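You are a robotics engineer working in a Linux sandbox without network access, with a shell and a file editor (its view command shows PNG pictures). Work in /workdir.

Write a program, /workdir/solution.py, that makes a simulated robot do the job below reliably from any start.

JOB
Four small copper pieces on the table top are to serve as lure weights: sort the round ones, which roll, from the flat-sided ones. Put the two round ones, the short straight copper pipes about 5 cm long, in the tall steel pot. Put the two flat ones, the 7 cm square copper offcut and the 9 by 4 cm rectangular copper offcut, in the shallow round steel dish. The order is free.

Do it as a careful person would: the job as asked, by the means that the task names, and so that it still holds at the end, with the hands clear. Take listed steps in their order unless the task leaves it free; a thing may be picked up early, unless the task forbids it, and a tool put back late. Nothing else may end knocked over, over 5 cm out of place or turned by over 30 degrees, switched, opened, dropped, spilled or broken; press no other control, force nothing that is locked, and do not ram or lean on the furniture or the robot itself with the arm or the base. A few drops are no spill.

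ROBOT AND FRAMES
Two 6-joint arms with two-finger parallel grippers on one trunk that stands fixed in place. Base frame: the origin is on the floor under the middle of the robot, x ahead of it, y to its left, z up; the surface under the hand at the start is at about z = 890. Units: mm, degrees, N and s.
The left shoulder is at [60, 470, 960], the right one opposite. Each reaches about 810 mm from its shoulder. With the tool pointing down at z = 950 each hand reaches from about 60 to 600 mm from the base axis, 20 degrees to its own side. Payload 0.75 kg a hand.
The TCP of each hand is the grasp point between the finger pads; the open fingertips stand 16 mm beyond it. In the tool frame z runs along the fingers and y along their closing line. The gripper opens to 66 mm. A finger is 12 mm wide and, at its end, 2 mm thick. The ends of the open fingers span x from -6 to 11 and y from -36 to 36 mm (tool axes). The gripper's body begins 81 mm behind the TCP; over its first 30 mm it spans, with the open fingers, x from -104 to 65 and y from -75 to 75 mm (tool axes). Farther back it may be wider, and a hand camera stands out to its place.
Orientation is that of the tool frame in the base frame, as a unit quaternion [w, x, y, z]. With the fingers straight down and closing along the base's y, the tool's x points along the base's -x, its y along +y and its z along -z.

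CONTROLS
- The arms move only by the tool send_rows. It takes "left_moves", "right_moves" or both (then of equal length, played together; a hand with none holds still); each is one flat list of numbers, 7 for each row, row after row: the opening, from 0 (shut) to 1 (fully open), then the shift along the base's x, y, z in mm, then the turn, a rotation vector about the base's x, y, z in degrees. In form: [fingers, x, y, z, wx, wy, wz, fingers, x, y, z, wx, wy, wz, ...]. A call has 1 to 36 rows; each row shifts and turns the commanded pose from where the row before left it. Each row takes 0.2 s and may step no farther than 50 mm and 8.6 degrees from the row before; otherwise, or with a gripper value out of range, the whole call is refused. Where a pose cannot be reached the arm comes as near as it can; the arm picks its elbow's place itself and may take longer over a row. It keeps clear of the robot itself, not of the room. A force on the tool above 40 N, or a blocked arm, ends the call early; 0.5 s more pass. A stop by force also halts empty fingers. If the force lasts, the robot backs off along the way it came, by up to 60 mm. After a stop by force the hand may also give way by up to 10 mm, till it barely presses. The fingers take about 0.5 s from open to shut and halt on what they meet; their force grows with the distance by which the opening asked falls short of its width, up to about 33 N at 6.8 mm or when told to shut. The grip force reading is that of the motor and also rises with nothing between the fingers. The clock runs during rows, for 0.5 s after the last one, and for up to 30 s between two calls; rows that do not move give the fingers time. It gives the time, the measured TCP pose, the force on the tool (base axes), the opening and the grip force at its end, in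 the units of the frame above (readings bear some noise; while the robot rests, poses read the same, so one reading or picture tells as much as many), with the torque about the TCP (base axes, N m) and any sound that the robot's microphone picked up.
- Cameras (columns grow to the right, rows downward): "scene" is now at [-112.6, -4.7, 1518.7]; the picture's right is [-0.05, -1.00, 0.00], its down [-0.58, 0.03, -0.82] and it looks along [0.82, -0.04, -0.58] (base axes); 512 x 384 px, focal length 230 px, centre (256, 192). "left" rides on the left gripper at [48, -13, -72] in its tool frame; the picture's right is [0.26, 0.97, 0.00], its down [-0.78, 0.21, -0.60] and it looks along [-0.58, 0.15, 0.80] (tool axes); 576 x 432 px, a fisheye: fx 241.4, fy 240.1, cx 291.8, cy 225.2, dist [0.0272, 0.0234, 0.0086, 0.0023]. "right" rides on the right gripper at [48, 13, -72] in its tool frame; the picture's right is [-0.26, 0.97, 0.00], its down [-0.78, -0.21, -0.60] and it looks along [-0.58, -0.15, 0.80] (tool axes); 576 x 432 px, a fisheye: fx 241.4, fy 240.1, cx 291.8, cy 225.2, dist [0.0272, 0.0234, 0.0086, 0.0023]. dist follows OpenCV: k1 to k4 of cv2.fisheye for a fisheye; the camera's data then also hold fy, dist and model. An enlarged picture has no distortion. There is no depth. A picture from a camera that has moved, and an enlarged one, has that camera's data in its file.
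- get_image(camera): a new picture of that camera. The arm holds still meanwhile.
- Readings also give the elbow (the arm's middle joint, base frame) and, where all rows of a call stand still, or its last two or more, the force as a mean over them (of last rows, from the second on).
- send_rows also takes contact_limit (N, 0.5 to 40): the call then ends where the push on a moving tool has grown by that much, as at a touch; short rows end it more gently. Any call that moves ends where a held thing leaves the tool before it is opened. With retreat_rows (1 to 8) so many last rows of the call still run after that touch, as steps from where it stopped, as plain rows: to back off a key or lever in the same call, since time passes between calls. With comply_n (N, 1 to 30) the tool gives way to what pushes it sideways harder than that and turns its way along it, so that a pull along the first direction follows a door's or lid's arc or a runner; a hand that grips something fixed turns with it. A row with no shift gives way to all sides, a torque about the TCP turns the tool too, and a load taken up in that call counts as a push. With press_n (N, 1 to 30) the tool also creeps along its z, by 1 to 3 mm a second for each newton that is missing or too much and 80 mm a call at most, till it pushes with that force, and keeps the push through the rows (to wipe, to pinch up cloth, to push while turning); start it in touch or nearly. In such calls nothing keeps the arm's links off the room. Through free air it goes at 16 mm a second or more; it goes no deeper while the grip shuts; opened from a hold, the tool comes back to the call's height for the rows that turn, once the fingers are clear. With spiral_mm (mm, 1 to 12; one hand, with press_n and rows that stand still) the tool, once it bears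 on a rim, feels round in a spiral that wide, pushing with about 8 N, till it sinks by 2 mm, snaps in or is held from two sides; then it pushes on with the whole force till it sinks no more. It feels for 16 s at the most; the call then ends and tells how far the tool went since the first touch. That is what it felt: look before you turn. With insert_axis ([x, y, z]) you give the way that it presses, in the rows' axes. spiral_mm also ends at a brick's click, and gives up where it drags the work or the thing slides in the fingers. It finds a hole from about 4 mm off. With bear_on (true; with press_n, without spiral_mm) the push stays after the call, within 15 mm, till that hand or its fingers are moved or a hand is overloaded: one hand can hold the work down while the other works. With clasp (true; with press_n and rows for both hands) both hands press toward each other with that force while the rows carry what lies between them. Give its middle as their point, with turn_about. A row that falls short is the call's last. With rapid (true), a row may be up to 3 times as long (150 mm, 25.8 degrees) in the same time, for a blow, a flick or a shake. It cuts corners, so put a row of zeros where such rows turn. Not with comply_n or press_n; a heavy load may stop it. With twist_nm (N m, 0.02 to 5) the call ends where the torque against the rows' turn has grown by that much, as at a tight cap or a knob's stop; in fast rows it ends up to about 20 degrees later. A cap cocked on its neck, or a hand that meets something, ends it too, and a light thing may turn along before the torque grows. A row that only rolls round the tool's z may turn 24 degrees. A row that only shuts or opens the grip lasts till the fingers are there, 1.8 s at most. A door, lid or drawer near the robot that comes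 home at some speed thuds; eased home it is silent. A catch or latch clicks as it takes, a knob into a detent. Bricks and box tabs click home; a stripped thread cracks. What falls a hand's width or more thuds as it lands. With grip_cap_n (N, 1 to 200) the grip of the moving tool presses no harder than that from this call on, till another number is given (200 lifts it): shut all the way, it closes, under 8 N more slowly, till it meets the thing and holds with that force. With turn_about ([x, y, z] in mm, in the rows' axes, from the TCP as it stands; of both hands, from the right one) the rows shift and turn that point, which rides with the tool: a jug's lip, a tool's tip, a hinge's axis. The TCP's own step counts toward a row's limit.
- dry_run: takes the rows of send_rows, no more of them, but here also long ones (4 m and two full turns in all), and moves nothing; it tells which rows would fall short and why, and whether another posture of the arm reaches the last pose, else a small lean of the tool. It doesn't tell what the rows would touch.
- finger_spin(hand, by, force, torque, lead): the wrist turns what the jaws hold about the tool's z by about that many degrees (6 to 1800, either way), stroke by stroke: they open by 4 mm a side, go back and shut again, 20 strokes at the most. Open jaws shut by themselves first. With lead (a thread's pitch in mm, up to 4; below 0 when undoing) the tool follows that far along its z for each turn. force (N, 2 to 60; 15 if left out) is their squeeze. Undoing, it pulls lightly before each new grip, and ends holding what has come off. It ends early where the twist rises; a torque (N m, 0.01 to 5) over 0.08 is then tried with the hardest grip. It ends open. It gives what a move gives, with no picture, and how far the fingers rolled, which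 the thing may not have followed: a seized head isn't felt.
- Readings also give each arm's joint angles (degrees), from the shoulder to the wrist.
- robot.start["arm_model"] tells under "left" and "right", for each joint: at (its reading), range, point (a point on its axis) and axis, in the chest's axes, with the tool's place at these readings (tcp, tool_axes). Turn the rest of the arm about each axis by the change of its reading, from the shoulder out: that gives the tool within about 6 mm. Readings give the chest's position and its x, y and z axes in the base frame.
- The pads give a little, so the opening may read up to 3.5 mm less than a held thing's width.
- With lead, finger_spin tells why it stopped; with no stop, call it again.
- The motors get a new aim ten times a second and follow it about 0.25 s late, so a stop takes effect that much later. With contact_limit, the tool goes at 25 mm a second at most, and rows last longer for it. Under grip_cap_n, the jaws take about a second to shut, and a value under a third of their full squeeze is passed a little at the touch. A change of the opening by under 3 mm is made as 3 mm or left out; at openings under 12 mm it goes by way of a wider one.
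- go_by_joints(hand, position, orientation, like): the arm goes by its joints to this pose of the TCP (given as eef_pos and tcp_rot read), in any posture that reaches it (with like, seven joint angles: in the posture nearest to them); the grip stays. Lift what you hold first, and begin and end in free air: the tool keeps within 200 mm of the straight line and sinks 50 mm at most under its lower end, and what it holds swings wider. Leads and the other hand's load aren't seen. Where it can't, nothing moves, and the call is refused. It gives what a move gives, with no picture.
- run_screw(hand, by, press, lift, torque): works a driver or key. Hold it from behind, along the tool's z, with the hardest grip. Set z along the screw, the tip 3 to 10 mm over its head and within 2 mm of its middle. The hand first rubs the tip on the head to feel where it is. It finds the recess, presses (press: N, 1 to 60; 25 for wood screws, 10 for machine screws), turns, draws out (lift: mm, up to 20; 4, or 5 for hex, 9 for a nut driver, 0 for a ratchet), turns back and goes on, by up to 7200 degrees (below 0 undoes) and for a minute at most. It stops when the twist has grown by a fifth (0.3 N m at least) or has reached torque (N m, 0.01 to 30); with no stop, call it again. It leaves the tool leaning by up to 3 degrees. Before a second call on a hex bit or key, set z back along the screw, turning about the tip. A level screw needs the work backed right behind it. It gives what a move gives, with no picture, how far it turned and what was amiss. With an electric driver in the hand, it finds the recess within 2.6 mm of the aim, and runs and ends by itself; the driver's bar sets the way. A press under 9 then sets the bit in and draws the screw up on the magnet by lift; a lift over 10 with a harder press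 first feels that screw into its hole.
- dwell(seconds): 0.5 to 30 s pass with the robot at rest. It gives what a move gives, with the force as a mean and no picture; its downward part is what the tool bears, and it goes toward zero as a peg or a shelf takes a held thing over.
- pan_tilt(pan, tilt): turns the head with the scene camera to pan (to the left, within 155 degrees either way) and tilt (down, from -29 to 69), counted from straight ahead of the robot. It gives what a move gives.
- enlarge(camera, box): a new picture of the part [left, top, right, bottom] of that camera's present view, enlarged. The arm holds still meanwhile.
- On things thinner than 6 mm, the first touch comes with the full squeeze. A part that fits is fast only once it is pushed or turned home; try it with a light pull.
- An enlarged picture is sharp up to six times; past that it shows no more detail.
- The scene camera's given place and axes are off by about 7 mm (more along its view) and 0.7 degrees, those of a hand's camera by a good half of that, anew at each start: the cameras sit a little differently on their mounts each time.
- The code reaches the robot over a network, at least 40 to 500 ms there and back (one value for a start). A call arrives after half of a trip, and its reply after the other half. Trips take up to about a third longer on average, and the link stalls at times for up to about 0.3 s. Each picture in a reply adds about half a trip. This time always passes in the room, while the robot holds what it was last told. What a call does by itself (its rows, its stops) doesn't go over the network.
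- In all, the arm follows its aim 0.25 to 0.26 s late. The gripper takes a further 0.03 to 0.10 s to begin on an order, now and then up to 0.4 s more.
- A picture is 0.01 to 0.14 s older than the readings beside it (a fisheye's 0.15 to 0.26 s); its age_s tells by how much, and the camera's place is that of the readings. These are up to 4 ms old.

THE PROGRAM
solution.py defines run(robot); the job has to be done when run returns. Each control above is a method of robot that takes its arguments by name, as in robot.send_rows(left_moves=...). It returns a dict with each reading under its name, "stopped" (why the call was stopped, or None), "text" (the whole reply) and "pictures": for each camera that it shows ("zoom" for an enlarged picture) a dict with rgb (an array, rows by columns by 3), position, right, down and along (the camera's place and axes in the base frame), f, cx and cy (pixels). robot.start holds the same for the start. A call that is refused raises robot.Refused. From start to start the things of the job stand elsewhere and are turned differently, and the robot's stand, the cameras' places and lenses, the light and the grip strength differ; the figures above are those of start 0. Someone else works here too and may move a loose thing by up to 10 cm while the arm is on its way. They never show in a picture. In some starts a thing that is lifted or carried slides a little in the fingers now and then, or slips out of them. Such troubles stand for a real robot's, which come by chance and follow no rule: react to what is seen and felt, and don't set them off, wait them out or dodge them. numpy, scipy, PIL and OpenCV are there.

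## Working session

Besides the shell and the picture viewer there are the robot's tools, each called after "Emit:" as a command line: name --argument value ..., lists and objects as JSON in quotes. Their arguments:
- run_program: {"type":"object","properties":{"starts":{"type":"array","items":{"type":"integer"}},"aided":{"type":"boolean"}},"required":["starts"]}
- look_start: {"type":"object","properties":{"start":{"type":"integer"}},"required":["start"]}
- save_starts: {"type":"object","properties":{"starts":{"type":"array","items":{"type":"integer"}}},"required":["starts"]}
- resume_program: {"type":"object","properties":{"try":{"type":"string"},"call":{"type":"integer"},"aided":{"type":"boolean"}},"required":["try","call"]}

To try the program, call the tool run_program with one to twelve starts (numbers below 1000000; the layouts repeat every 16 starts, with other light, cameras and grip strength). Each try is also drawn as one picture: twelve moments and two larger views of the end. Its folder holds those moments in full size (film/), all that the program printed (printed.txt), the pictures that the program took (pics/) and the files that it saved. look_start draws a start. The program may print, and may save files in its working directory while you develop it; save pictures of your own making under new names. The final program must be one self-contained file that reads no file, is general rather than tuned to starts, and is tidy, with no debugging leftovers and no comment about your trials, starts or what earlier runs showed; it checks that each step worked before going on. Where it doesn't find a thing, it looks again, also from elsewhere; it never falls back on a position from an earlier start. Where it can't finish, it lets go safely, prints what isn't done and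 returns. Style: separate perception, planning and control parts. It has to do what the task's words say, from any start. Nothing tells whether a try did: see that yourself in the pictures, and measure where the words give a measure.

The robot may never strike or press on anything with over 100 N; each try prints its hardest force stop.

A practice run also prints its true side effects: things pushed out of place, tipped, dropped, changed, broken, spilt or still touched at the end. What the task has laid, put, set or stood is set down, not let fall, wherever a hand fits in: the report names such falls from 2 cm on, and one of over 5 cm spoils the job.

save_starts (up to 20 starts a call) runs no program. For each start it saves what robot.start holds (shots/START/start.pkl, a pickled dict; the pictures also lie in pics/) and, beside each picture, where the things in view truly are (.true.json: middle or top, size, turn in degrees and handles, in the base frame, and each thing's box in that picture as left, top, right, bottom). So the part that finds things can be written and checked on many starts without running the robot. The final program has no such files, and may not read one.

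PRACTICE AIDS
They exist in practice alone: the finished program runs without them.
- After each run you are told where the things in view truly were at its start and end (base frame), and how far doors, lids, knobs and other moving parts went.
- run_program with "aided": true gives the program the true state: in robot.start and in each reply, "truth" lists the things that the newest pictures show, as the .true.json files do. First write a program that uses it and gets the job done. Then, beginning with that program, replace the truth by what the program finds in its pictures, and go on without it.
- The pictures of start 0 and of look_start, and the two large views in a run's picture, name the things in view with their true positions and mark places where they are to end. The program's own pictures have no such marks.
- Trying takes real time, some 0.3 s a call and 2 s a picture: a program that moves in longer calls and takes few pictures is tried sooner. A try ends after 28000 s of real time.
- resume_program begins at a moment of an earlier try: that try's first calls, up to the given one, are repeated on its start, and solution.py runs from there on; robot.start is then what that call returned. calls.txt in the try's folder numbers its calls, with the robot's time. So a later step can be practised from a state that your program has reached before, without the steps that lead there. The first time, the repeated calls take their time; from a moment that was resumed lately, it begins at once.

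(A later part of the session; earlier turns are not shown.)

```bash
cd /workdir && cat src/c_things.py src/da_lookout.py src/d_handeye.py
```

```text
# ----------------------------------------------------------------------------
# Perception: the brick, the pot, the dish and the copper pieces
# ----------------------------------------------------------------------------
def ramp(value, low, high):
    return np.clip((value - low) / (high - low), 0, 1)


class PipeKind:
    """A pipe's frame lies at its middle, with x along it."""

    name, rise = "pipe", PIPE_RADIUS
    step, yaws, least_support, least_score = 0.8, span(0, 176, 4), 0.62, 1.12
    shape = staticmethod(pipe_shape)
    corners = np.array([[1, 1, 0], [-1, 1, 0], [-1, -1, 0], [1, -1, 0]]) * [PIPE_LENGTH / 2, PIPE_RADIUS, 0]
    body = lattice(span(-18, 18, 3), span(-6, 6, 2), [0])
    hull = np.vstack([round_edge(X * x, Y, Z, PIPE_RADIUS, span(0, 315, 45))[0]
                      for x in np.linspace(-PIPE_LENGTH / 2, PIPE_LENGTH / 2, 5)])

    @staticmethod
    def colour(tone):
        """How much a tone, counted from the brick's, looks like pipe and not like its redder mirror image."""
        coppery = np.maximum(ramp(tone[..., 1], 0, 0.15), 0.7 * ramp(tone[..., 0], 0, 0.2))
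        return coppery - ramp(tone[..., 1], 0.6, 1.1) * (0.5 + 1.5 * ramp(-tone[..., 0], 0.6, 1.1))


class SheetKind:
    """A sheet's frame lies on its top face, at its centre of weight."""

    rise = SHEET_THICKNESS
    step, yaws, least_support, least_score = 1.5, span(0, 356, 4), 0.55, 1.0

    def __init__(self, name, corners):
        moments = cv2.moments(corners[:, :2].astype(np.float32))
        self.name = name
        self.corners = corners - np.array([moments["m10"], moments["m01"], 0]) / moments["m00"]
        self.shape = sheet_shape(self.corners)
        self.hull = np.vstack([self.corners, self.shape(None)[0]])
        grid = lattice(span(-54, 54, 3), span(-54, 54, 3), [0])
        self.body = grid[inset(self.corners, grid) > 2]

    def upside_down(self):
        return SheetKind(self.name, self.corners[::-1] * [1, -1, 1])

    @staticmethod
    def colour(tone):
        """How much a tone, counted from the brick's, looks like copper sheet."""
        return ramp(tone[..., 1], 0, 0.3)


PIPE = PipeKind()
SHEETS = [SheetKind(name, corners) for name, corners in SHEET_CORNERS.items()]


@dataclass(eq=False)
class Piece:
    """A copper piece; its pose is in the base frame, or in the tool frame while it is held."""

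    kind: object
    pose: Pose

    @property
    def hull(self):
        return self.pose.at(self.kind.hull)

    @property
    def corners(self):
        return self.pose.at(self.kind.corners)


@dataclass
class Scene:
    brick: Pose  # middle of the top; x along the brick, y away from the robot
    vessels: dict  # middle of each rim
    pipes: list = field(default_factory=list)
    sheets: list = field(default_factory=list)

    def covered(self, points):
        """Which points of the brick's top lie under or close by a piece."""
        covered = np.zeros(points.shape[:-1], bool)
        for sheet in self.sheets:
            covered |= inset(sheet.corners, points) > -3
        for pipe in self.pipes:
            covered |= np.linalg.norm(points - pipe.pose.p, axis=-1) < 25
        return covered

    def within_brick(self, points):
        """How far points lie inside the brick's outline."""
        return np.min(BRICK_SIZE[:2] / 2 - np.abs(self.brick.local(points)[..., :2]), -1)


def brick_tone(edges, brick):
    """The colour of the brick's clean top, which the colour of copper is judged against."""
    top = edges.tones_at(brick_grid(brick, 4.0, -5)).reshape(-1, 3)
    return np.median(top[top[:, 0] > np.median(top[:, 0])], 0)


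def level_camera(view, brick):
    """The head camera's error, as a pose in its own frame, that shows in the brick's known size and height."""
    edges, changes = Edges(view), np.zeros(9)
    tone = brick_tone(edges, brick) - [0.2, 0, 0]
    outline = brick_shape(brick.local(view.pose.p))
    doubt = np.array([8, 8, 12, 1, 1, 1, 100, 100, 100])

    def changed(v):
        return Pose(v[:3], turn(v[3:6])), nudged(brick, v[6:])

    for reach in (18, 8, 3, 2):
        error, pose = changed(changes)
        uv, normal = view.placed(view.pose @ error).normals(*outline_of(lambda _: outline, pose, view))
        found, weight = edges.nearest(uv, normal, reach, tone)

        def misfit(v):
            error, pose = changed(v)
            errors = np.sum((view.placed(view.pose @ error).project(pose.at(outline[0])) - found) * normal, -1)
            return np.r_[softened(errors, reach / 3) * weight, v / doubt * reach / 2]

        changes = least_squares(misfit, changes).x
    return changed(changes)


def find_brick(view, centre, half):
    edges = Edges(view)
    guesses = search_level(view, brick_shape, centre + Z * (BRICK_Z - centre[2]), half, 3.0, span(-180, -5, 5), 4)
    brick = max((edges.fit(brick_shape, guess, (2, 1.5)) for guess in guesses),
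                key=lambda pose: edges.support(brick_shape, pose))
    return brick if edges.support(brick_shape, brick) > 0.7 else None


def find_vessel(view, vessel, centre, half, taken=()):
    """The middle of a vessel's rim; rims that the picture shows at the `taken` points are passed over."""
    edges, shape = Edges(view), vessel_shape(vessel)
    rims = [edges.fit(shape, guess, (2, 1.5))
            for guess in search_level(view, shape, centre + Z * (vessel.rim_z - centre[2]), half, 2.5, [0], 5)]
    rims = [rim for rim in rims if edges.support(shape, rim) > 0.55
            and all(unit(rim.p - view.pose.p) @ unit(point - view.pose.p) < np.cos(0.06) for point in taken)]
    return max(rims, key=lambda rim: edges.support(shape, rim)).p if rims else None


def fit_rim(view, vessel, rim):
    """The middle of a rim that a nearby camera shows about where it is expected, or None."""
    edges, shape = Edges(view), vessel_shape(vessel)
    fits = [edges.fit(shape, guess, (6, 3, 2), changed=Pose.shifted)
            for guess in [Pose(rim, np.eye(3)), *search_level(view, shape, rim, (130, 130), 2.5, [0], 3)]]
    best = max(fits, key=lambda pose: edges.support(shape, pose))
    return best.p if edges.support(shape, best) > 0.5 and np.linalg.norm(best.p - rim) < 12 else None


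def find_pieces(edges, kind, tone, centre, half, most=1, leniency=0.0):
    """Scores and pieces of a kind that lie on the level surface through `centre`, the best first."""
    def colour(seen):
        return kind.colour(seen - tone)

    found = []
    for guess in search_level(edges.view, kind.shape, centre + Z * kind.rise, half, kind.step, kind.yaws,
                              2 + 3 * most, kind.body, colour):
        pose = edges.fit(kind.shape, guess, (3 * kind.step, 2))
        support = edges.support(kind.shape, pose)
        score = support + 0.5 * colour(edges.tones_at(pose.at(kind.body))).mean()
        if support > kind.least_support - leniency and score > kind.least_score - 2 * leniency:
            found.append((score, Piece(kind, pose)))
    return distinct(found)[:most]


def distinct(found):
    """Drops each find that lies where a better one does."""
    kept = []
    for score, piece in sorted(found, key=lambda find: -find[0]):
        body = level(piece.pose.at(piece.kind.body))
        if all(np.mean(cdist(body, level(other.pose.at(other.kind.body))).min(1) < 3) < 0.3 for _, other in kept):
            kept.append((score, piece))
    return kept


def copper_area(view, tone, middle, radius):
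    """Square millimetres of copper colour on a level disc, and the share of the disc that is in sight."""
    disc = lattice(span(-radius, radius, 1), span(-radius, radius, 1), [0])
    uv = view.project(middle + disc[np.linalg.norm(disc, axis=1) < radius])
    shown = view.shows(uv)
    return np.sum(sample(blur(tones(view.rgb), 1), uv)[shown, 1] > tone[1] + 0.2), shown.mean()


# ----------------------------------------------------------------------------
# Perception: surveys with the head camera
# ----------------------------------------------------------------------------
WORK_CENTRE, WORK_HALF = np.array([480.0, 0.0, TABLE_Z]), (380, 520)
HEAD_POSES = ((0, 48), (20, 42), (-20, 42), (0, 58))  # pan, tilt


class Lookout:
    """Keeps the scene up to date."""

    def __init__(self, link):
        self.link = link
        self.error = None  # of the head camera, in its own frame
        self.head = self.wide = None
        self.reference = None  # the picture of the brick that hand cameras are located against
        self.scene = None

    def corrected(self, view):
        return view if self.error is None else view.placed(view.pose @ self.error)

    def overview(self, head):
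        if head != self.head:
            self.link.call("pan_tilt", pan=head[0], tilt=head[1])
            self.head = head
        self.wide = self.link.picture("scene")
        return self.corrected(self.wide)

    def close_up(self, point, half):
        wide = self.corrected(self.wide)
        reach = wide.size * np.clip(half * wide.focal[0] / wide.pose.local(point)[2] / wide.size[0], 1 / 12, 1 / 2)
        centre = np.clip(wide.project(point), reach, wide.size - reach)
        return self.corrected(self.link.enlarged("scene", [*(centre - reach), *(centre + reach)]))

    def locate_brick(self):
        brick = find_brick(self.corrected(self.wide), WORK_CENTRE, WORK_HALF)
        if brick is None:
            return None
        view = self.close_up(brick.p, 155)
        if self.error is None:
            self.error, brick = level_camera(view, brick)
            view = self.corrected(view)
        edges = Edges(view)
        self.reference = view
        return edges.fit(brick_shape, brick, (8, 3, 2), brick_tone(edges, brick) - [0.2, 0, 0])

    def locate_vessel(self, vessel, taken=()):
        rim = find_vessel(self.corrected(self.wide), vessel, WORK_CENTRE, WORK_HALF, taken)
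        if rim is None:
            return None
        edges = Edges(self.close_up(rim - Z * (vessel.rim_z - TABLE_Z) / 3, 130))
        return edges.fit(vessel_shape(vessel), Pose(rim, np.eye(3)), (10, 6, 3, 2)).p

    def survey(self, pipe_count, sheet_kinds):
        """Finds the brick, the vessels and the wanted pieces on the brick, turning the head if need be."""
        for head in HEAD_POSES:
            self.overview(head)
            brick = self.locate_brick()
            pot = self.locate_vessel(POT)
            dish = None if pot is None else self.locate_vessel(DISH, [pot])
            if brick is not None and dish is not None:
                self.scene = Scene(brick, {POT: pot, DISH: dish})
                half = np.abs(brick.R[:2, :2]) @ BRICK_SIZE[:2] / 2 + 52
                self.add_pieces(Edges(self.reference), brick.p, half, pipe_count, sheet_kinds)
                return self.scene
        raise Trouble("the brick, the pot and the dish are not all to be seen")

    def add_pieces(self, edges, centre, half, pipe_count, sheet_kinds):
        """Adds to the scene what a picture shows of the wanted pieces on a level surface."""
        scene, tone = self.scene, brick_tone(Edges(self.reference), self.scene.brick)
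        if pipe_count:
            scene.pipes += [pipe for _, pipe in find_pieces(edges, PIPE, tone, centre + Z, half, pipe_count)]
        found = [find for kind in sheet_kinds for find in find_pieces(edges, kind, tone, centre, half, 2)]
        for score, sheet in distinct(found):
            log("  sheet", sheet.kind.name, "%.2f" % score, sheet.pose.p, "%.0f" % yaw_of(sheet.pose.R[:, 0]))
            if all(sheet.kind.name != other.kind.name for other in scene.sheets):
                scene.sheets.append(sheet)


# ----------------------------------------------------------------------------
# Perception: where a hand camera and its fingers truly are
# ----------------------------------------------------------------------------
def finger_outline(gap):
    """Points, tangents and outward directions of the finger edges that a hand camera sees."""
    points, tangents, outward = [], [], []
    for side in (1, -1):
        back = np.array([TIP[0] + TIP_HALF_WIDTH, side * (gap / 2 + 2.2), TIP[2]])
        inner = np.array([TIP[0] - TIP_HALF_WIDTH, side * gap / 2, TIP[2]])
        for start, tangent, lengths, out in (
                (back, [0.21, side * 0.41, -1], span(2, 40, 3), [1, side, 0]),
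                (inner, [-0.35, side * 0.10, -1], span(2, 44, 3), [-1, -side, 0]),
                (inner, X, span(1.5, 8.5, 1), [0, -side, 1])):
            points += [start + length * np.array(tangent) for length in lengths]
            tangents += [tangent] * len(lengths)
            outward += [out] * len(lengths)
    return np.array(points), np.array(tangents, float), np.array(outward, float)


def locate_mount(views, mount, gap):
    """The camera's pose in the tool frame, from the open fingers in some of its pictures."""
    points, tangents, outward = finger_outline(gap)
    greys = [blur(np.log(view.rgb.mean(-1) + 10), 0.8) for view in views]
    camera = views[0].placed(mount)
    _, normal = camera.normals(points, tangents, outward)

    def contrast(uv, reach):
        steps = [sample(g, uv + reach * normal) - sample(g, uv - reach * normal) for g in greys]
        return np.mean(np.clip(steps, -0.2, 0.5), 0)

    shifts = lattice(*[span(-15, 15, 1.25)] * 3)
    shift = shifts[contrast(camera.project(points - shifts[:, None]), 2.5).mean(-1).argmax()]
    for reach in (4, 2):
        trials = camera.project(points - shift) + span(-reach, reach, 0.25)[:, None, None] * normal
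        strength = contrast(trials, 1.0)
        found = trials[strength.argmax(0), np.arange(len(points))]
        weight = np.clip(strength.max(0) / 0.3, 0, 1)
        fit = least_squares(lambda s: np.sum((camera.project(points - s) - found) * normal, -1) * weight,
                            shift, loss="cauchy", f_scale=0.5)
        shift = fit.x
    agreeing = (np.abs(fit.fun) < weight) & (weight > 0.3)
    if min(half.mean() for half in np.split(agreeing, 2)) < 0.5:
        return None
    return mount.shifted(shift)


def brick_grid(brick, step, margin):
    half = BRICK_SIZE[:2] / 2 + margin
    u, v = np.meshgrid(np.arange(-half[0], half[0], step), np.arange(-half[1], half[1], step))
    return brick.at(np.stack([u, v, 0 * u], -1))


def texture(view, grid, fine, coarse):
    """The grain of the brick as seen on a grid, free of light and contrast."""
    green = np.log(sample(view.rgb[..., 1].copy(), view.project(grid)) + 10)
    grain = blur(green, fine) - blur(green, coarse)
    return grain / np.sqrt(blur(grain ** 2, 1.5 * coarse) + 0.008 ** 2)


def peak(scores):
    """Sub-pixel place and height of the best score, or None if it lies on the border."""
    i, j = np.unravel_index(scores.argmax(), scores.shape)
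    if not (0 < i < scores.shape[0] - 1 and 0 < j < scores.shape[1] - 1):
        return None
    offset = [0.5 * (a - c) / (a - 2 * b + c - 1e-9) for a, b, c in (scores[i - 1:i + 2, j], scores[i, j - 1:j + 2])]
    return np.add((i, j), offset), scores[i, j]


def align_roughly(view, reference, brick):
    """The camera pose that lays the whole brick over its picture from the head."""
    step, margin, search = 2.0, 10, 70
    wanted = texture(reference, brick_grid(brick, step, margin), 1, 6)
    grid = brick_grid(brick, step, margin + search)
    best = (-1, view.pose)
    for spin, rise in itertools.product(span(-9, 9, 3), (-12, 0, 12)):
        pose = view.pose.twisted(np.r_[0, 0, rise, 0, 0, spin], brick.p)
        found = peak(cv2.matchTemplate(texture(view.placed(pose), grid, 1, 6), wanted, cv2.TM_CCOEFF_NORMED))
        if found and found[1] > best[0]:
            row, column = found[0] * step - search
            best = (found[1], pose.shifted(-brick.R @ [column, row, 0]))
    return best[1]


def match_patches(view, reference, brick, covered, step, half, search):
    """Points of the brick's bare top, the pixels that show them, and how well they match."""
    grid = brick_grid(brick, step, search * step)
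    scale = (1.0, 4.0) if step < 1 else (0.9, 3.5)
    wanted, seen = texture(reference, grid, *scale), texture(view, grid, *scale)
    hidden, inside = covered(grid), view.shows(view.project(grid))
    edge = search + half + 2
    matches = []
    for i in np.linspace(edge, grid.shape[0] - edge - 1, 9).astype(int):
        for j in np.linspace(edge, grid.shape[1] - edge - 1, 19).astype(int):
            patch = np.s_[i - half:i + half + 1, j - half:j + half + 1]
            if hidden[patch].mean() > (0.1 if step < 1 else 0.5) or not inside[patch].all():
                continue
            window = seen[i - half - search:i + half + search + 1, j - half - search:j + half + search + 1]
            found = peak(cv2.matchTemplate(window, wanted[patch], cv2.TM_CCOEFF_NORMED))
            if found and found[1] > 0.3:
                row, column = (found[0] - search) * step
                matches.append([*grid[i, j], *view.project(grid[i, j] + brick.R @ [column, row, 0]), found[1]])
    matches = np.reshape(matches, (-1, 6))
    return matches[:, :3], matches[:, 3:5], matches[:, 5]


def locate_camera(view, reference, brick, covered, rough):
    """A hand camera's true pose and the information matrix of its twist, from the brick's grain."""
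    pose = align_roughly(view, reference, brick) if rough else view.pose
    for step, half, search, slack in ((1.0, 18, 16, 3.0), (1.0, 14, 7, 1.5), (0.5, 20, 5, 0.7)):
        points, uv, weight = match_patches(view.placed(pose), reference, brick, covered, step, half, search)
        if len(points) < 10:
            return None

        def misfit(twist):
            error = view.placed(pose.twisted(twist)).project(points) - uv
            return np.r_[(error * weight[:, None]).ravel(), twist[:3] / 20, twist[3:] / 5]

        fit = least_squares(misfit, np.zeros(6), loss="cauchy", f_scale=4 * slack)
        fit = least_squares(misfit, fit.x, loss="cauchy", f_scale=slack)
        pose = pose.twisted(fit.x)
    agreeing = np.linalg.norm(view.placed(pose).project(points) - uv, axis=1) < 1.0
    if agreeing.sum() < max(10, 0.5 * len(points)):
        return None
    return pose, fit.jac.T @ fit.jac
```

```bash
cd /workdir && cat src/f_planning.py src/fa_sheets.py
```

```text
# ----------------------------------------------------------------------------
# Planning: room for the hand
# ----------------------------------------------------------------------------
OTHER_THINGS_HEIGHT = 65.0  # kept free over parts of the table that are not looked at

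EASY_ELBOW_BEND = 38.0  # with a straighter elbow the joints' friction reads as a large force on the tool


def box_points(*limits, step=12.0):
    axes = [np.linspace(low, high, int((high - low) / step) + 2) for low, high in limits]
    points = lattice(*axes)
    return points[np.any((points == points.min(0)) | (points == points.max(0)), -1)]


def finger_points(gap, side):
    depth = span(0, 92, 4)[:, None]
    front = np.interp(depth, [0, 54, 66, 74, 77], [9, 20, 27, 27, 17])
    back = np.interp(depth, [0, 68, 74, 77], [-1, -30, -30, -24])
    x = back + (front - back) * span(0, 1, 0.25)
    faces = (gap / 2 + 0.1 * depth, gap / 2 + np.interp(depth, [0, 61, 92], [2.2, 27, 28]))
    return np.vstack([np.stack(np.broadcast_arrays(x, side * y, TIP[2] - depth), -1).reshape(-1, 3) for y in faces])


HAND_BODY = np.vstack([box_points((-30, 18), (-75, 75), (-105, -76)), box_points((15, 65), (-26, 26), (-92, -68)),
                       box_points((-104, -58), (-25, 25), (-135, -98)),
                       box_points((-40, 40), (-40, 40), (-230, -105), step=30)])


def segment_distance(points, a, b):
    share = np.clip((points - a) @ (b - a) / ((b - a) @ (b - a)), 0, 1)
    return np.linalg.norm(points - a - share[..., None] * (b - a), axis=-1)


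def free_space(scene, points, ignored=None):
    """The distance from each point to the nearest thing."""
    known = scene.within_brick(points) > -200
    beyond = np.abs(scene.brick.local(points) + Z * BRICK_SIZE[2] / 2) - BRICK_SIZE / 2
    distances = [np.linalg.norm(np.maximum(beyond, 0), axis=-1) + np.minimum(beyond.max(-1), 0)]
    for vessel, rim in scene.vessels.items():
        section = np.stack([np.linalg.norm(level(points - rim), axis=-1), points[..., 2]], -1)
        foot, top = [vessel.floor_radius + 3, vessel.floor_z], [vessel.rim_radius - 2, vessel.rim_z - 2]
        distances.append(segment_distance(section, np.array(foot), np.array(top)) - (7 if vessel is POT else 3))
        within = section[..., 0] < vessel.rim_radius
        distances.append(np.where(within, points[..., 2] - vessel.floor_z, np.inf))
        known |= within
    for piece in scene.pipes + scene.sheets:
        known |= np.linalg.norm(level(points - piece.pose.p), axis=-1) < 80
        if piece is ignored:
            continue
        if piece.kind is PIPE:
            ends = piece.pose.at([X * PIPE_LENGTH / 2, -X * PIPE_LENGTH / 2])
            distances.append(segment_distance(points, *ends) - PIPE_RADIUS)
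        else:
            distances.append(np.hypot(np.minimum(inset(piece.corners, points), 0), points[..., 2] - piece.pose.p[2]))
    return np.min([points[..., 2] - TABLE_Z - np.where(known, 0, OTHER_THINGS_HEIGHT), *distances], 0)


def tip_of(gap, finger):
    """The tip of one finger (+1 or -1) in the tool frame."""
    return TIP + Y * finger * gap / 2


@dataclass
class Move:
    """Poses that the tool runs through, with the gap of the fingers at each."""

    poses: list
    gaps: list
    cost: float


class Planner:
    """Chooses moves that one arm can make in a scene."""

    def __init__(self, kin, scene):
        self.kin, self.scene = kin, scene

    def outward(self, point):
        return unit(level(point - self.kin.shoulder))

    def clearance(self, pose, gap, load=None, ignored=None):
        """Room beyond the margins, which grow from the fingertips to the wrist."""
        points = np.vstack([finger_points(gap, 1), finger_points(gap, -1), HAND_BODY])
        margins = np.interp(TIP[2] - points[:, 2], [0, 35, 90], [1, 3, 8])
        if load is not None:
            points, margins = np.vstack([points, load.hull]), np.r_[margins, np.full(len(load.hull), -0.5)]
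        return np.min(free_space(self.scene, pose.at(points), ignored) - margins)

    def strain(self, poses):
        """Grows as the arm nears its limits or twists its wrist; infinite out of reach."""
        joints = [self.kin.solve(pose) for pose in poses]
        slack = min(self.kin.slack(q) for q in joints)
        if slack < 0 or np.abs(np.diff(joints, axis=0)).max(initial=0) > 90:
            return np.inf
        stretch = max(0, EASY_ELBOW_BEND - min(self.kin.elbow_bend(q) for q in joints))
        return max(0, 10 - slack) + 0.7 * stretch + max(q[5] ** 2 + q[3] ** 2 for q in joints) / 80 ** 2

    def best(self, moves, load=None, ignored=None):
        """The cheapest of some moves that the arm can reach and has room for, or None."""
        chosen = None
        for move in sorted(moves, key=lambda move: move.cost):
            if chosen and move.cost >= chosen.cost:
                break
            cost = move.cost + self.strain(move.poses)
            if cost < (chosen.cost if chosen else np.inf) and self.has_room(move, load, ignored):
                chosen = replace(move, cost=cost)
        return chosen

    def has_room(self, move, load, ignored):
        stations = list(zip(move.poses, move.gaps))
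        return all(self.clearance(a.toward(b, share), gap + share * (next_gap - gap), load, ignored) >= 0
                   for (a, gap), (b, next_gap) in zip(stations, stations[1:] or stations)
                   for share in (1, 0.75, 0.5, 0.25, 0))

    def route(self, start, goal, gap, load=None):
        """Joint angles to swing through in turn, rising over whatever is in the way."""
        end = self.kin.solve(goal)
        ends = [self.kin.true_pose(start), goal]
        least = min(12, *(self.clearance(pose, gap, load) for pose in ends)) - 2
        for rise in (0, 30, 60, 90, 130, 180):
            top = min(pose.p[2] for pose in ends) + rise
            corners = [start, *(self.raised(pose, top) for pose in ends if top > pose.p[2] + 10), end]
            if all(self.clearance(self.kin.true_pose(a + share * (b - a)), gap, load) >= least
                   for a, b in zip(corners, corners[1:]) for share in np.linspace(0, 1, int(np.abs(b - a).max() / 2) + 3)):
                return corners[1:]
        raise Trouble("there is no free way for the hand")

    def raised(self, pose, height):
        """Joint angles for a pose above a given one, drawn in toward the shoulder so as not to stretch the arm."""
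        bend = self.kin.elbow_bend(self.kin.solve(pose))
        for drawn in span(0, 200, 5):
            q = self.kin.solve(pose.shifted(Z * (height - pose.p[2]) - drawn * self.outward(pose.p)))
            if self.kin.elbow_bend(q) > min(EASY_ELBOW_BEND, bend):
                break
        return q

    def viewpoint(self, target, height, lean=15.0, azimuth=0.0):
        """A pose above a point from which the hand camera sees it."""
        way = spin(azimuth) @ self.outward(target)
        moves = [Move([Pose(target + Z * (height + rise) - way * back, tool_axes(leaning(way, lean + more), np.cross(Z, way)))],
                      [FULL_GAP], (back + rise + more) / 5)
                 for back, rise, more in lattice(span(20, 140, 20), (0, 30), (0, 15))]
        move = self.best([move for move in moves if self.clearance(move.poses[0], FULL_GAP) > 25])
        return move and move.poses[0]


# ----------------------------------------------------------------------------
# Planning: the pipes
# ----------------------------------------------------------------------------
PIPE_GAP, PIPE_RELEASE_GAP = 36.0, 26.0


def pipe_grasps(pipe, gap):
    """Moves onto a lying pipe, with the tool upright or leaning along the pipe."""
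    along, across = pipe.pose.R[:, 0], pipe.pose.R[:, 1]
    for lean, flip in lattice(span(-50, 50, 10), (1, -1)):
        R = tool_axes(leaning(along, lean), flip * across)
        depth = PIPE_RADIUS - 1.6 - TIP_HALF_WIDTH * abs(np.sin(np.radians(lean)))
        grasp = Pose.placing(TIP, pipe.pose.p + R[:, 2] * depth / np.cos(np.radians(lean)), R)
        yield Move([grasp.shifted(-R[:, 2] * 45), grasp], [gap, gap], abs(lean) / 4)


def plan_pipe_grasp(planner, pipe):
    return next(filter(None, (planner.best(pipe_grasps(pipe, gap), ignored=pipe) for gap in (PIPE_GAP, 26.0))), None)


def plan_pot_entry(planner, load):
    """The move that takes a held pipe deepest into the pot; its cost is about the fall that is left."""
    rim = planner.scene.vessels[POT]
    way = planner.outward(rim)
    points = np.vstack([finger_points(PIPE_RELEASE_GAP, 1), finger_points(PIPE_RELEASE_GAP, -1), HAND_BODY, load.hull])
    moves = []
    for lean, flip, ahead in lattice(span(0, 70, 5), (1, -1), span(-30, 30, 5)):
        R = tool_axes(leaning(way, lean), flip * np.cross(Z, way))
        about_pipe = (points - load.pose.p) @ R.T + way * ahead
        off_wall = np.abs(np.linalg.norm(level(about_pipe), axis=1) - POT.rim_radius + 2)
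        floor = np.where(off_wall < 15, POT.rim_z + np.sqrt(np.maximum(15 ** 2 - off_wall ** 2, 0)), POT.floor_z + 18)
        height = np.max(floor - about_pipe[:, 2])
        release = Pose.placing(load.pose.p, level(rim + way * ahead) + Z * height, R)
        rise = max(POT.rim_z + 20 - (height + about_pipe[:, 2].min()), 5)
        if np.linalg.norm(level(release.at(load.hull) - rim), axis=1).max() < POT.floor_radius - 10:
            moves += [Move([release.shifted(Z * rise - way * back), release], [PIPE_RELEASE_GAP] * 2,
                           height - POT.floor_z - PIPE_RADIUS + back / 10) for back in (0, 15)]
    return planner.best(moves, load)


def resting_places(scene, pipe=None):
    """Pipes as they could lie on the brick: flat, clear of the others and well away from its edges."""
    for u, v, yaw in lattice(span(-80, 80, 16), span(-24, 24, 12), span(0, 165, 15)):
        pose = Pose(scene.brick.at([u, v, PIPE_RADIUS]), spin(yaw))
        line = pose.at(span(-20, 20, 10)[:, None] * X)
        insets = [inset(sheet.corners, line) for sheet in scene.sheets]
        if (all(depth.max() < -5 or depth.min() > 0 for depth in insets) and scene.within_brick(line).min() > 18
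                and all(np.linalg.norm(other.pose.p - pose.p) > 60 for other in scene.pipes if other is not pipe)):
            yield Piece(PIPE, pose.shifted(Z * SHEET_THICKNESS * any(depth.min() > 0 for depth in insets)))


def pipe_settings(place, load):
    """Moves that lay a held pipe down at a place."""
    for flip in (0, 180):
        tool = Pose(place.pose.p + Z * 0.5, place.pose.R @ spin(flip)) @ load.pose.inverse()
        yield Move([tool.shifted(-tool.R[:, 2] * 35), tool], [PIPE_RELEASE_GAP] * 2, 0)


def plan_pipe_rest(planner, load, pipe=None, taker=None):
    """A move that lays a held pipe on the brick, where the arm of `taker` can then pick it up."""
    scene, moves = planner.scene, []
    for place in resting_places(scene, pipe):
        cost = max(0, 45 - scene.within_brick(place.pose.p)) / 3
        if taker:
            aslant = abs(place.pose.R[:, 1] @ taker.outward(place.pose.p))
            cost += 10 * aslant + max(0, np.linalg.norm(place.pose.p - taker.kin.shoulder) - 540) / 8
        moves += [replace(move, cost=cost) for move in pipe_settings(place, load)]
    move = planner.best(moves, load, pipe)
    if move and taker:
        laid = Piece(PIPE, move.poses[-1] @ load.pose)
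        return move if taker.best(pipe_grasps(laid, PIPE_GAP), ignored=pipe) else None
    return move


def held(piece, tool):
    return Piece(piece.kind, tool.inverse() @ piece.pose)


def plan_pipe(planners, pipe):
    """The side that picks a pipe up, its grasp, and the planner of the other arm if that has to take over."""
    upright = held(pipe, next(move for move in pipe_grasps(pipe, PIPE_GAP) if move.cost == 0).poses[-1])
    options = []
    for side, planner in planners.items():
        grasp = plan_pipe_grasp(planner, pipe)
        if grasp is None:
            continue
        load = held(pipe, grasp.poses[-1])
        entry = plan_pot_entry(planner, load)
        if entry:
            options.append((grasp.cost + entry.cost, side, grasp, None))
        taker = next(other for other in planners.values() if other is not planner)
        entry = None if plan_pipe_grasp(taker, pipe) else plan_pot_entry(taker, upright)
        if entry and plan_pipe_rest(planner, load, pipe, taker):
            options.append((grasp.cost + entry.cost + 45, side, grasp, taker))
    if not options:
        raise Trouble("no arm can bring the pipe to the pot")
    return min(options, key=lambda option: option[0])[1:]


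# ----------------------------------------------------------------------------
# Planning: taking up a sheet and laying it down
# ----------------------------------------------------------------------------
# A sheet is too thin to pinch off the brick. It is pushed part way over the brick's front edge and
# taken by its faces, with one finger under it.
FULL_BITE = 22.0  # how far the lower finger is meant to get under a sheet
LAYING_GAP = 30.0


def lower_finger(R):
    return -np.sign(R[2, 1])


def slanted_axes(way, slope, flip):
    """Tool axes that point some degrees below a level way, with one finger above the other."""
    return tool_axes(leaning(way, 90 - slope), flip * Z)


def scoop_lines(planner, sheet):
    """Ways for a finger to go under a sheet's overhang: each with its cost, the tip's end and the bite."""
    brick = planner.scene.brick
    toward_arm = np.sign(np.cross(brick.R[:, 1], planner.outward(sheet.pose.p))[2])
    for azimuth, offset in lattice(span(-15, 37.5, 7.5), span(-12, 12, 6)):
        way = spin(toward_arm * azimuth) @ brick.R[:, 1]
        side = np.cross(Z, way)
        point = sheet.pose.p + side * offset
        rim = min(chord(sheet.corners, point + side * aside, -way) for aside in (-4, 4))
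        cosine, sine, _ = heading(abs(azimuth))
        face = (brick.local(point)[1] + BRICK_SIZE[1] / 2 + 3.5 + TIP_HALF_WIDTH * sine) / cosine
        bite = min(rim - face, FULL_BITE)
        yield abs(offset) / 3 + abs(azimuth - 15) / 10 - 2 * bite, way, point - way * (rim - bite), bite


def sheet_scoops(planner, sheet, least_bite):
    """Moves that come down before a sheet, go under it, raise its near end and shut on it."""
    for cost, way, tip, bite in scoop_lines(planner, sheet):
        if bite < least_bite:
            continue
        over_finger = max(chord(sheet.corners, tip + np.cross(Z, way) * aside, -way) for aside in (-9, 0, 9))
        ahead = (sheet.corners - tip) @ way
        for slope, flip in lattice((26, 32), (1, -1)):
            R = slanted_axes(way, slope, flip)
            lower = tip_of(FULL_GAP, lower_finger(R))
            under = Pose.placing(lower, tip - Z * (over_finger * np.tan(np.radians(slope - 6)) + 4.5), R)
            before = under.shifted(way * (ahead.min() - 10))
            raised = Pose.placing(lower, tip + Z, R)
            shut = Pose.placing(TIP, tip + way * (ahead.max() + 4) - R[:, 2] * ahead.max() + Z * 2, R)
            yield Move([before.shifted(Z * 55), before, under, raised, shut], [FULL_GAP] * 4 + [0.0],
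                       cost + slope / 6)


def plan_scoop(planner, sheet, least_bite):
    return planner.best(sheet_scoops(planner, sheet, least_bite), ignored=sheet)


def scooped(sheet, scoop):
    """A sheet as it sits in the tool frame after a scoop."""
    under = scoop.poses[2]
    tip = under.at(tip_of(FULL_GAP, lower_finger(under.R)))
    flat = tool_axes(level(under.R[:, 2]), under.R[:, 1])
    return held(sheet, Pose.placing(TIP + Z * 3, level(tip) + Z * sheet.pose.p[2], flat))


def sheet_layings(load, middle, outward):
    """Moves that stand a held sheet on its far end, let it down on the lower finger and draw that away."""
    low, high = load.corners.min(0), load.corners.max(0)
    length = high[2] - low[2]
    for azimuth, ahead, flip in lattice(span(-30, 30, 10), (6, 10), (1, -1)):
        way = spin(azimuth) @ outward
        foot = middle + way * (length / 2 + ahead)
        stand = Pose.placing([(low[0] + high[0]) / 2, 0, high[2]], foot + Z, slanted_axes(way, 42, flip))
        lower = tip_of(LAYING_GAP, lower_finger(stand.R))
        first = stand.at(TIP)
        last = first + way * ((foot - first) @ way - length + 4) + Z * (middle[2] + 8 - first[2])
        down = [Pose.placing(lower, tip, slanted_axes(way, slope, flip))
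                for tip, slope in ((first, 46), (last, 78), (last - way * 10, 82))]
        yield Move([stand.shifted(Z * 50), stand, *down, down[-1].shifted(Z * 50)], [0.0] * 2 + [LAYING_GAP] * 4,
                   abs(azimuth) / 10 + ahead / 2)


def plan_laying(planner, load, middle):
    """A move that lays a held sheet flat around a point."""
    return planner.best(sheet_layings(load, middle, planner.outward(middle)))


def plan_dish_entry(planner, load):
    return plan_laying(planner, load, level(planner.scene.vessels[DISH]) + Z * DISH.floor_z)
```

```bash
cd /workdir && cat src/fb_pushes.py src/e_kinematics.py; cat dev/x5.py; ls runs/019_start50; grep LAY runs/019_start50/log.txt
```

```text
# ----------------------------------------------------------------------------
# Planning: pushing a sheet to the edge
# ----------------------------------------------------------------------------
# The shut fingertips slide on the brick and push the sheet's rim. Here places and directions are complex
# numbers, in the frame of the brick or of the sheet.
FRICTION_RADIUS = 36.0  # the lever with which friction holds a sheet against turning
LEAST_DEPTH = 13.0  # how far a sheet's centre of weight stays inside every edge
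STAND_OFF = 7.0  # between the fingers and the sheet as they come down
TIP_THICKNESS = 2.2
PUSH_LENGTHS = span(3, 60, 3)


def plane(points):
    return points[..., 0] + 1j * points[..., 1]


def space(z):
    return np.array([z.real, z.imag, 0])


def apart(corners, points):
    """How far some points all lie outside one side of a convex polygon."""
    sides = np.roll(corners, -1, -1) - corners
    offsets = (points[..., None, :] - corners[..., None]) * np.conj(sides / np.abs(sides))[..., None]
    return (-offsets.imag).min(-1).max(-1)


@dataclass
class Push:
    """The point of a sheet's rim that is pushed, the normal into the sheet, and its poses on the way; in its frame."""

    point: np.ndarray
    normal: np.ndarray
    track: list


class PushSearch:
    """Looks for the shortest series of pushes after which the arm of `taker` can scoop a sheet."""

    def __init__(self, taker, sheet):
        self.scene, self.kind = taker.scene, sheet.kind
        self.corners = plane(sheet.kind.corners)
        self.obstacles = [plane(self.scene.brick.local(other.corners))
                          for other in self.scene.sheets + self.scene.pipes if other is not sheet]
        start = self.scene.brick.inverse() @ sheet.pose
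        self.start = plane(start.p), plane(start.R[:, 0])
        self.list_pushes()
        self.list_goals(taker, sheet)

    def list_pushes(self):
        pushes = []
        for a, b in zip(self.corners, np.roll(self.corners, -1)):
            length = abs(b - a)
            pushes += [(a + (b - a) * at / length, 1j * (b - a) / length, slant)
                       for at, slant in lattice(span(8, length - 8, 7), (-24, -12, 0, 12, 24))]
        points, self.normals, slants = np.array(pushes).T[..., None]
        slide = self.normals * np.exp(1j * np.radians(slants.real))
        rate = (np.conj(points) * slide).imag / FRICTION_RADIUS ** 2
        lengths = PUSH_LENGTHS / np.abs(slide + 1j * rate * points)
        angles = rate * lengths
        self.points, self.turns = points, np.exp(1j * angles)
        self.shifts = slide * lengths * np.sinc(angles / (2 * np.pi)) * np.exp(0.5j * angles)
        self.costs = 50 + PUSH_LENGTHS * (0.5 + (slants.real / 24) ** 2 / 2) + np.degrees(np.abs(angles)) / 3

    def lying(self, place, facing):
        pose = Pose(space(place) + Z * SHEET_THICKNESS, spin(np.angle(facing, deg=True)))
        return Piece(self.kind, self.scene.brick @ pose)

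    def list_goals(self, taker, sheet):
        """For each turn of the sheet, how far it reaches out; and the places along the edge where it can be taken."""
        self.yaws, front = span(-180, 180, 4), -0.5j * BRICK_SIZE[1]
        facings = np.exp(1j * np.radians(self.yaws))
        reaches = 40 + np.array([max(bite for *_, bite in scoop_lines(taker, self.lying(front + 40j, facing)))
                                 for facing in facings])
        self.reaches = np.min([np.interp(self.yaws + off, self.yaws, reaches, period=360) for off in (-4, 0, 4)], 0)
        good = self.yaws[self.reaches > LEAST_DEPTH + FULL_BITE]
        self.turns_left = np.abs(wrap(self.yaws[:, None] - good)).min(1)
        self.alongs = span(-100, 100, 10)
        facing = facings[self.reaches.argmax()]
        scoops = [taker.best(sheet_scoops(taker, self.lying(front + along + 20j, facing), 18), ignored=sheet)
                  for along in self.alongs]
        good = self.alongs[[scoop is not None and taker.strain(scoop.poses) < 6 for scoop in scoops]]
        self.slides_left = np.abs(self.alongs[:, None] - good).min(1, initial=1000)

    def way_left(self, places, facings):
        """About how many millimetres of pushing are left, and how far a finger would get under the sheet."""
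        yaws, depths = np.angle(facings, deg=True), places.imag + BRICK_SIZE[1] / 2
        bites = np.minimum(np.interp(yaws, self.yaws, self.reaches) - depths, FULL_BITE + 2)
        slides = np.interp(places.real, self.alongs, self.slides_left)
        turns = np.interp(yaws, self.yaws, self.turns_left)
        return np.maximum(depths - 18, 0) + 2 * turns + slides, np.where(slides > 0, 0, bites)

    def within(self, places):
        return np.minimum(BRICK_SIZE[0] / 2 - np.abs(places.real), BRICK_SIZE[1] / 2 - np.abs(places.imag))

    def room(self, places, facings):
        corners = places[..., None] + facings[..., None] * self.corners
        return np.min([np.maximum(apart(corners, other), apart(other, corners)) for other in self.obstacles]
                      + [np.full(places.shape, np.inf)], 0)

    def expand(self, place, facing):
        """The poses that each push leads through, and what it costs to go that far; infinite where it cannot be done."""
        places, facings = place + facing * self.shifts, facing * self.turns
        landing = place + facing * (self.points - self.normals * (STAND_OFF + TIP_THICKNESS))
        tips = np.hstack([landing, places + facings * (self.points - self.normals * TIP_THICKNESS)])
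        footing = np.min([self.within(tips) - 4] + [apart(other, tips[..., None]) - 8 for other in self.obstacles], 0)
        footing = np.minimum.accumulate(footing, 1)[:, 1:]
        free = ((footing > 0) & (self.within(places) >= min(LEAST_DEPTH, self.within(place)))
                & (self.room(places, facings) >= min(5, self.room(np.array(place), np.array(facing)))))
        costs = self.costs + 4 * np.maximum(5 - footing, 0)
        return places, facings, np.where(np.logical_and.accumulate(free, 1), costs, np.inf)

    def plans(self):
        """Series of pushes, each with the sheet as it lies before it, and their costs; the cheapest first."""
        beam, done = [(0.0, *self.start, ())], []
        for _ in range(6):
            places, facings, costs = map(np.array, zip(*(self.expand(place, facing) for _, place, facing, _ in beam)))
            costs += np.array([node[0] for node in beam])[:, None, None]
            left, bites = self.way_left(places, facings)

            def spread(scores, count):
                chosen = {}
                for flat in np.argsort(scores, None)[:min(np.isfinite(scores).sum(), 100 * count)]:
                    at = np.unravel_index(flat, scores.shape)
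                    cell = np.round(places[at] / 8), round(np.angle(facings[at], deg=True) / 10)
                    chosen.setdefault(cell, (at, beam[at[0]][3] + ((*beam[at[0]][1:3], *at[1:]),)))
                return list(chosen.values())[:count]

            totals = np.where(bites > 19, costs + 6 * (FULL_BITE + 2 - bites), np.inf)
            done += [(totals[at], steps) for at, steps in spread(totals, 20)]
            beam = [(costs[at], places[at], facings[at], steps) for at, steps in spread(costs + 2 * left, 60)]
            if not beam or len(done) > 25:
                break
        return [(cost, [(self.lying(place, facing), self.push(*push)) for place, facing, *push in steps])
                for cost, steps in sorted(done, key=lambda plan: plan[0])]

    def push(self, index, last):
        track = [Pose(space(self.shifts[index, step]), spin(np.angle(self.turns[index, step], deg=True)))
                 for step in range(last % 4, last + 1, 4)]
        return Push(space(self.points[index, 0]), space(self.normals[index, 0]), track)


def plan_push(planner, sheet, push, ignored=None):
    """A move that sets the shut fingertips down beside a sheet and leads them, flat against its rim, along a push."""
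    moves = []
    for lean, flip in lattice((0, 15, -15, 30, -30), (1, -1)):
        R = tool_axes(leaning(np.cross(Z, push.normal), lean), flip * push.normal)
        foot = TIP - X * TIP_HALF_WIDTH * np.sign(np.round(R[2, 0], 3))
        touch = Pose.placing(foot, push.point - push.normal * TIP_THICKNESS + Z * (1 + abs(lean) / 30), R)
        landing = touch.shifted(-push.normal * STAND_OFF)
        poses = [landing.shifted(Z * 50), landing, touch, *(pose @ touch for pose in push.track)]
        moves.append(Move([sheet.pose @ pose for pose in poses], [0.0] * len(poses), abs(lean) / 3))
    return planner.best(moves, ignored=ignored or sheet)


def plan_shift(planners, taker):
    """The side, the sheet and the push that begin the best series for any sheet, or None."""
    plans = [(cost, sheet, steps) for sheet in taker.scene.sheets for cost, steps in PushSearch(taker, sheet).plans()]
    for _, sheet, steps in sorted(plans, key=lambda plan: plan[0]):
        sides = []
        for lying, push in steps:
            moves = {side: plan_push(planner, lying, push, sheet) for side, planner in planners.items()}
            if not any(moves.values()):
                break
            sides.append(min(filter(moves.get, moves), key=lambda side: moves[side].cost))
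        else:
            log("  series", len(steps), "cost %.0f" % _)
            return sides[0], sheet, steps[0][1]
    return None
# ----------------------------------------------------------------------------
# Planning: the arm's kinematics, with the errors that the hand camera has shown
# ----------------------------------------------------------------------------
class Kinematics:
    """Joints: waist, shoulder, elbow, forearm roll, wrist bend, tool roll; both arms counted alike."""

    MOVING = [0, 1, 3, 4, 5, 6]
    LEAST_ELBOW_BEND, LEAST_WRIST_BEND, JOINT_MARGIN = 17.0, 15.0, 5.0
    # joint offsets, sag of the joints, shift and tilt of the stand, shift and turn of the tool
    PRIOR = np.r_[1, 1, 1, 2.5, 2.5, 3, [0.7] * 5, 12, 12, 4, 0.6, 0.6, 0.6, [1.0] * 3, [0.5] * 3]

    def __init__(self, start, side):
        model = start["arm_model"][side]
        points = np.array(model["point"])
        mirror = np.sign(model["axis"][0][2])
        self.signs = np.array([mirror, 1, 1, mirror, 1, mirror])
        self.shoulder = points[1] + start["chest position"]
        upper = points[3] - points[1]
        self.upper, self.fore = np.linalg.norm(upper), np.linalg.norm(points[5] - points[3])
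        self.hand = np.linalg.norm(model["tcp"] - points[5])
        outward = unit(level(points[5] - points[1]))
        self.crook = np.degrees(np.arctan2(upper @ outward, upper[2])) - model["at"][1]
        self.limits = np.array(model["range"])[self.MOVING] + [self.JOINT_MARGIN, -self.JOINT_MARGIN]
        self.limits[2, 0] = self.crook + self.LEAST_ELBOW_BEND
        self.limits[4, 0] = self.LEAST_WRIST_BEND
        self.errors = np.zeros(len(self.PRIOR))
        self.doubt = np.diag(self.PRIOR ** 2)
        self.last_seen = None

    def joints(self, reading):
        return np.array(reading)[self.MOVING] * self.signs

    def chain(self, q):
        """The tool's pose by the motors, a point on each joint's axis, and these axes."""
        waist = spin(q[0])
        elbow = self.shoulder + waist @ pitch(q[1] + self.crook)[:, 2] * self.upper
        fore = waist @ pitch(q[1] + q[2])
        wrist = elbow + fore[:, 2] * self.fore
        rolled = fore @ spin(q[3])
        R = rolled @ pitch(q[4]) @ spin(q[5])
        points = np.array([self.shoulder, self.shoulder, elbow, wrist, wrist, wrist])
        axes = np.array([Z, waist[:, 1], waist[:, 1], fore[:, 2], rolled[:, 1], R[:, 2]])
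        return Pose(wrist + R[:, 2] * self.hand, R), points, axes

    def motor_pose(self, q):
        return self.chain(q)[0]

    def motor_joints(self, pose):
        """Joint angles for a pose by the motors; the elbow is straight where it is out of reach."""
        arm = pose.p - pose.R[:, 2] * self.hand - self.shoulder
        cosine = (arm @ arm - self.upper ** 2 - self.fore ** 2) / (2 * self.upper * self.fore)
        bend = np.arccos(np.clip(cosine, -1, 1))
        shoulder = np.arctan2(np.hypot(arm[0], arm[1]), arm[2]) - np.arctan2(
            self.fore * np.sin(bend), self.upper + self.fore * np.cos(bend))
        q = [yaw_of(arm), np.degrees(shoulder) - self.crook, np.degrees(bend) + self.crook]
        W = (spin(q[0]) @ pitch(q[1] + q[2])).T @ pose.R
        wrist = [np.arctan2(W[1, 2], W[0, 2]), np.arccos(np.clip(W[2, 2], -1, 1)), np.arctan2(W[2, 1], -W[2, 0])]
        return np.r_[q, np.degrees(wrist)]

    def loads(self, q):
        """The torque of the arm's weight on each joint, as a share of its greatest."""
        pose, points, axes = self.chain(q)
        masses = (((points[1] + points[2]) / 2, 0.8, 1), ((points[2] + points[3]) / 2, 0.8, 2),
                  (pose.at([-8, 0, -110]), 0.9, 5))
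        torque = np.zeros(6)
        for centre, mass, last in masses:
            torque[:last + 1] += mass * np.sum(np.cross(centre - points, -Z) * axes, -1)[:last + 1]
        return torque / [1, 1000, 500, 80, 80, 80]

    def error_effects(self, q):
        """The twist of the tool for a unit of each error."""
        pose, points, axes = self.chain(q)

        def hinges(hinge_axes, hinge_points):
            return np.hstack([np.radians(np.cross(hinge_axes, pose.p - hinge_points)), hinge_axes])

        def slides(slide_axes):
            return np.hstack([slide_axes, np.zeros((3, 3))])

        joints = hinges(axes, points)
        return np.vstack([joints, (joints * self.loads(q)[:, None])[1:], slides(np.eye(3)),
                          hinges(np.eye(3), np.array([400, 0, BRICK_Z])),
                          slides(pose.R.T), hinges(pose.R.T, pose.at(TIP))]).T

    def true_pose(self, q):
        return self.motor_pose(q).twisted(self.error_effects(q) @ self.errors)

    def solve(self, pose):
        """Joint angles that truly give this pose."""
        q = self.motor_joints(pose)
        for _ in range(4):
            twist = self.error_effects(q) @ self.errors
            q = self.motor_joints(Pose(pose.p - twist[:3], turn(-twist[3:]) @ pose.R))
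        return q

    def elbow_bend(self, q):
        return q[2] - self.crook

    def slack(self, q):
        """Degrees to the nearest joint limit; below zero the angles cannot be used."""
        return min((q - self.limits[:, 0]).min(), (self.limits[:, 1] - q).min())

    def learn(self, q, seen, noise):
        """Takes in a true tool pose seen at these angles; False if it is past belief."""
        doubt = self.doubt.copy()
        if self.last_seen is not None:
            moved = min(np.abs(q - self.last_seen).max() / 30, 1)
            doubt[:6, :6] += np.diag([0.05, 0.08, 0.08, 0.15, 0.15, 0.15]) ** 2 * (0.1 + moved)
        effects = self.error_effects(q)
        surprise = self.motor_pose(q).twist_to(seen) - effects @ self.errors
        spread = effects @ doubt @ effects.T + noise + np.diag([0.3] * 3 + [0.1] * 3) ** 2
        if surprise @ np.linalg.solve(spread, surprise) > 150:
            return False
        gain = doubt @ effects.T @ np.linalg.inv(spread)
        self.errors = self.errors + gain @ surprise
        self.doubt = doubt - gain @ effects @ doubt
        self.last_seen = q
        return True



def lay_sheet(hand, laying):
    def shot(tag):
        v=hand.view(); T=[t for t in hand.link.readings.get('truth',[]) if t['name']=='copper offcut']
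        z=hand.lookout.close_up(hand.scene.vessels[DISH],95)
        cv2.imwrite('lay_%03d.png'%hand.link.n,np.hstack([cv2.resize(z.rgb,(384,288)),v.rgb[:288,150:534]]).astype(np.uint8)[...,::-1])
        log('LAY',tag,[(t['centre'],t['yaw']) for t in T],'tip',hand.pose.at(tip_of(hand.width,lower_finger(hand.pose.R))),hand.width)
    hand.way_out = [laying.poses[0]]
    log('LAY load',hand.load.kind.name,hand.load.corners[:,[0,2]].tolist())
    hand.line(laying.poses[1], 50); shot('stand')
    hand.load = None
    P=laying.poses
    st=[(P[1],0),(P[2],30),(P[2].toward(P[3],.33),30),(P[2].toward(P[3],.66),30),(P[3],30),(P[4],30)]
    for (a,g),(b,h) in zip(st,st[1:]):
        hand.follow([a,b],[g,h],35); shot('')
    hand.way_out = [laying.poses[-1]]
    hand.back_out()
calls.txt
film
film.png
keep_029_after.pkl
keep_048_after.pkl
lay_093.png
lay_096.png
lay_099.png
lay_102.png
lay_105.png
lay_108.png
lay_153.png
lay_156.png
lay_159.png
lay_162.png
lay_165.png
lay_168.png
log.txt
pics
printed.txt
solution.py
 90 LAY load rectangular offcut [[4.591054283403237, 86.25590043189135], [-29.179492941410224, 7.548847761011544], [8.437797482143381, -6.050397114716759], [34.333937149587875, 80.28841194774489]]
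 93 LAY stand [([418.0, -124.0, 937.0], -1.0), ([344.0, 91.0, 922.0], -78.0)] tip [ 403.4 -130.7  953.7] 0.0
 96 LAY  [([422.0, -121.0, 932.0], -3.0), ([344.0, 91.0, 922.0], -78.0)] tip [ 402.6 -131.   951.3] 29.9
 99 LAY  [([419.0, -121.0, 926.0], -2.0), ([344.0, 91.0, 922.0], -78.0)] tip [ 393.8 -133.6  938.4] 29.9
102 LAY  [([416.0, -120.0, 917.0], 4.0), ([344.0, 91.0, 922.0], -78.0)] tip [ 382.7 -139.   924. ] 29.9
105 LAY  [([413.0, -123.0, 904.0], 0.0), ([344.0, 91.0, 922.0], -78.0)] tip [ 370.1 -146.4  913.8] 29.9
108 LAY  [([413.0, -123.0, 904.0], 0.0), ([344.0, 91.0, 922.0], -78.0)] tip [ 361.7 -148.7  911.7] 29.9
150 LAY load square offcut [[21.588074665341193, 84.85190569719623], [-9.34266341658467, 57.58857058009618], [-8.41461918220611, -9.487048939212308], [53.7562050597718, 22.681081455218315]]
153 LAY stand [([413.0, -123.0, 904.0], 0.0), ([412.0, -110.0, 940.0], -41.0)] tip [ 400.5 -109.7  953.4] 0.0
156 LAY  [([413.0, -123.0, 904.0], 0.0), ([419.0, -113.0, 939.0], -64.0)] tip [ 401.6 -107.8  949.9] 30.3
159 LAY  [([413.0, -123.0, 904.0], 0.0), ([414.0, -115.0, 932.0], -43.0)] tip [ 390.8 -114.9  937.1] 30.3
162 LAY  [([413.0, -123.0, 904.0], 0.0), ([408.0, -114.0, 923.0], -38.0)] tip [ 377.3 -119.9  924.7] 30.3
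165 LAY  [([413.0, -123.0, 904.0], 0.0), ([404.0, -109.0, 905.0], -40.0)] tip [ 366.2 -124.2  913.7] 30.3
168 LAY  [([413.0, -123.0, 904.0], 0.0), ([404.0, -109.0, 905.0], -40.0)] tip [ 357.1 -130.   911.8] 30.3
```

```bash
cd /workdir/runs/019_start50 && python3 -c "
import cv2,numpy as np
a=[cv2.imread('lay_%03d.png'%n) for n in (93,96,99,102,105,108)]
b=[cv2.imread('lay_%03d.png'%n) for n in (153,156,159,162,165,168)]
im=np.hstack([np.vstack(a),np.vstack(b)])
cv2.imwrite('/workdir/dev/a.png',im); print(im.shape)"
```

```text
(1728, 1536, 3)
```

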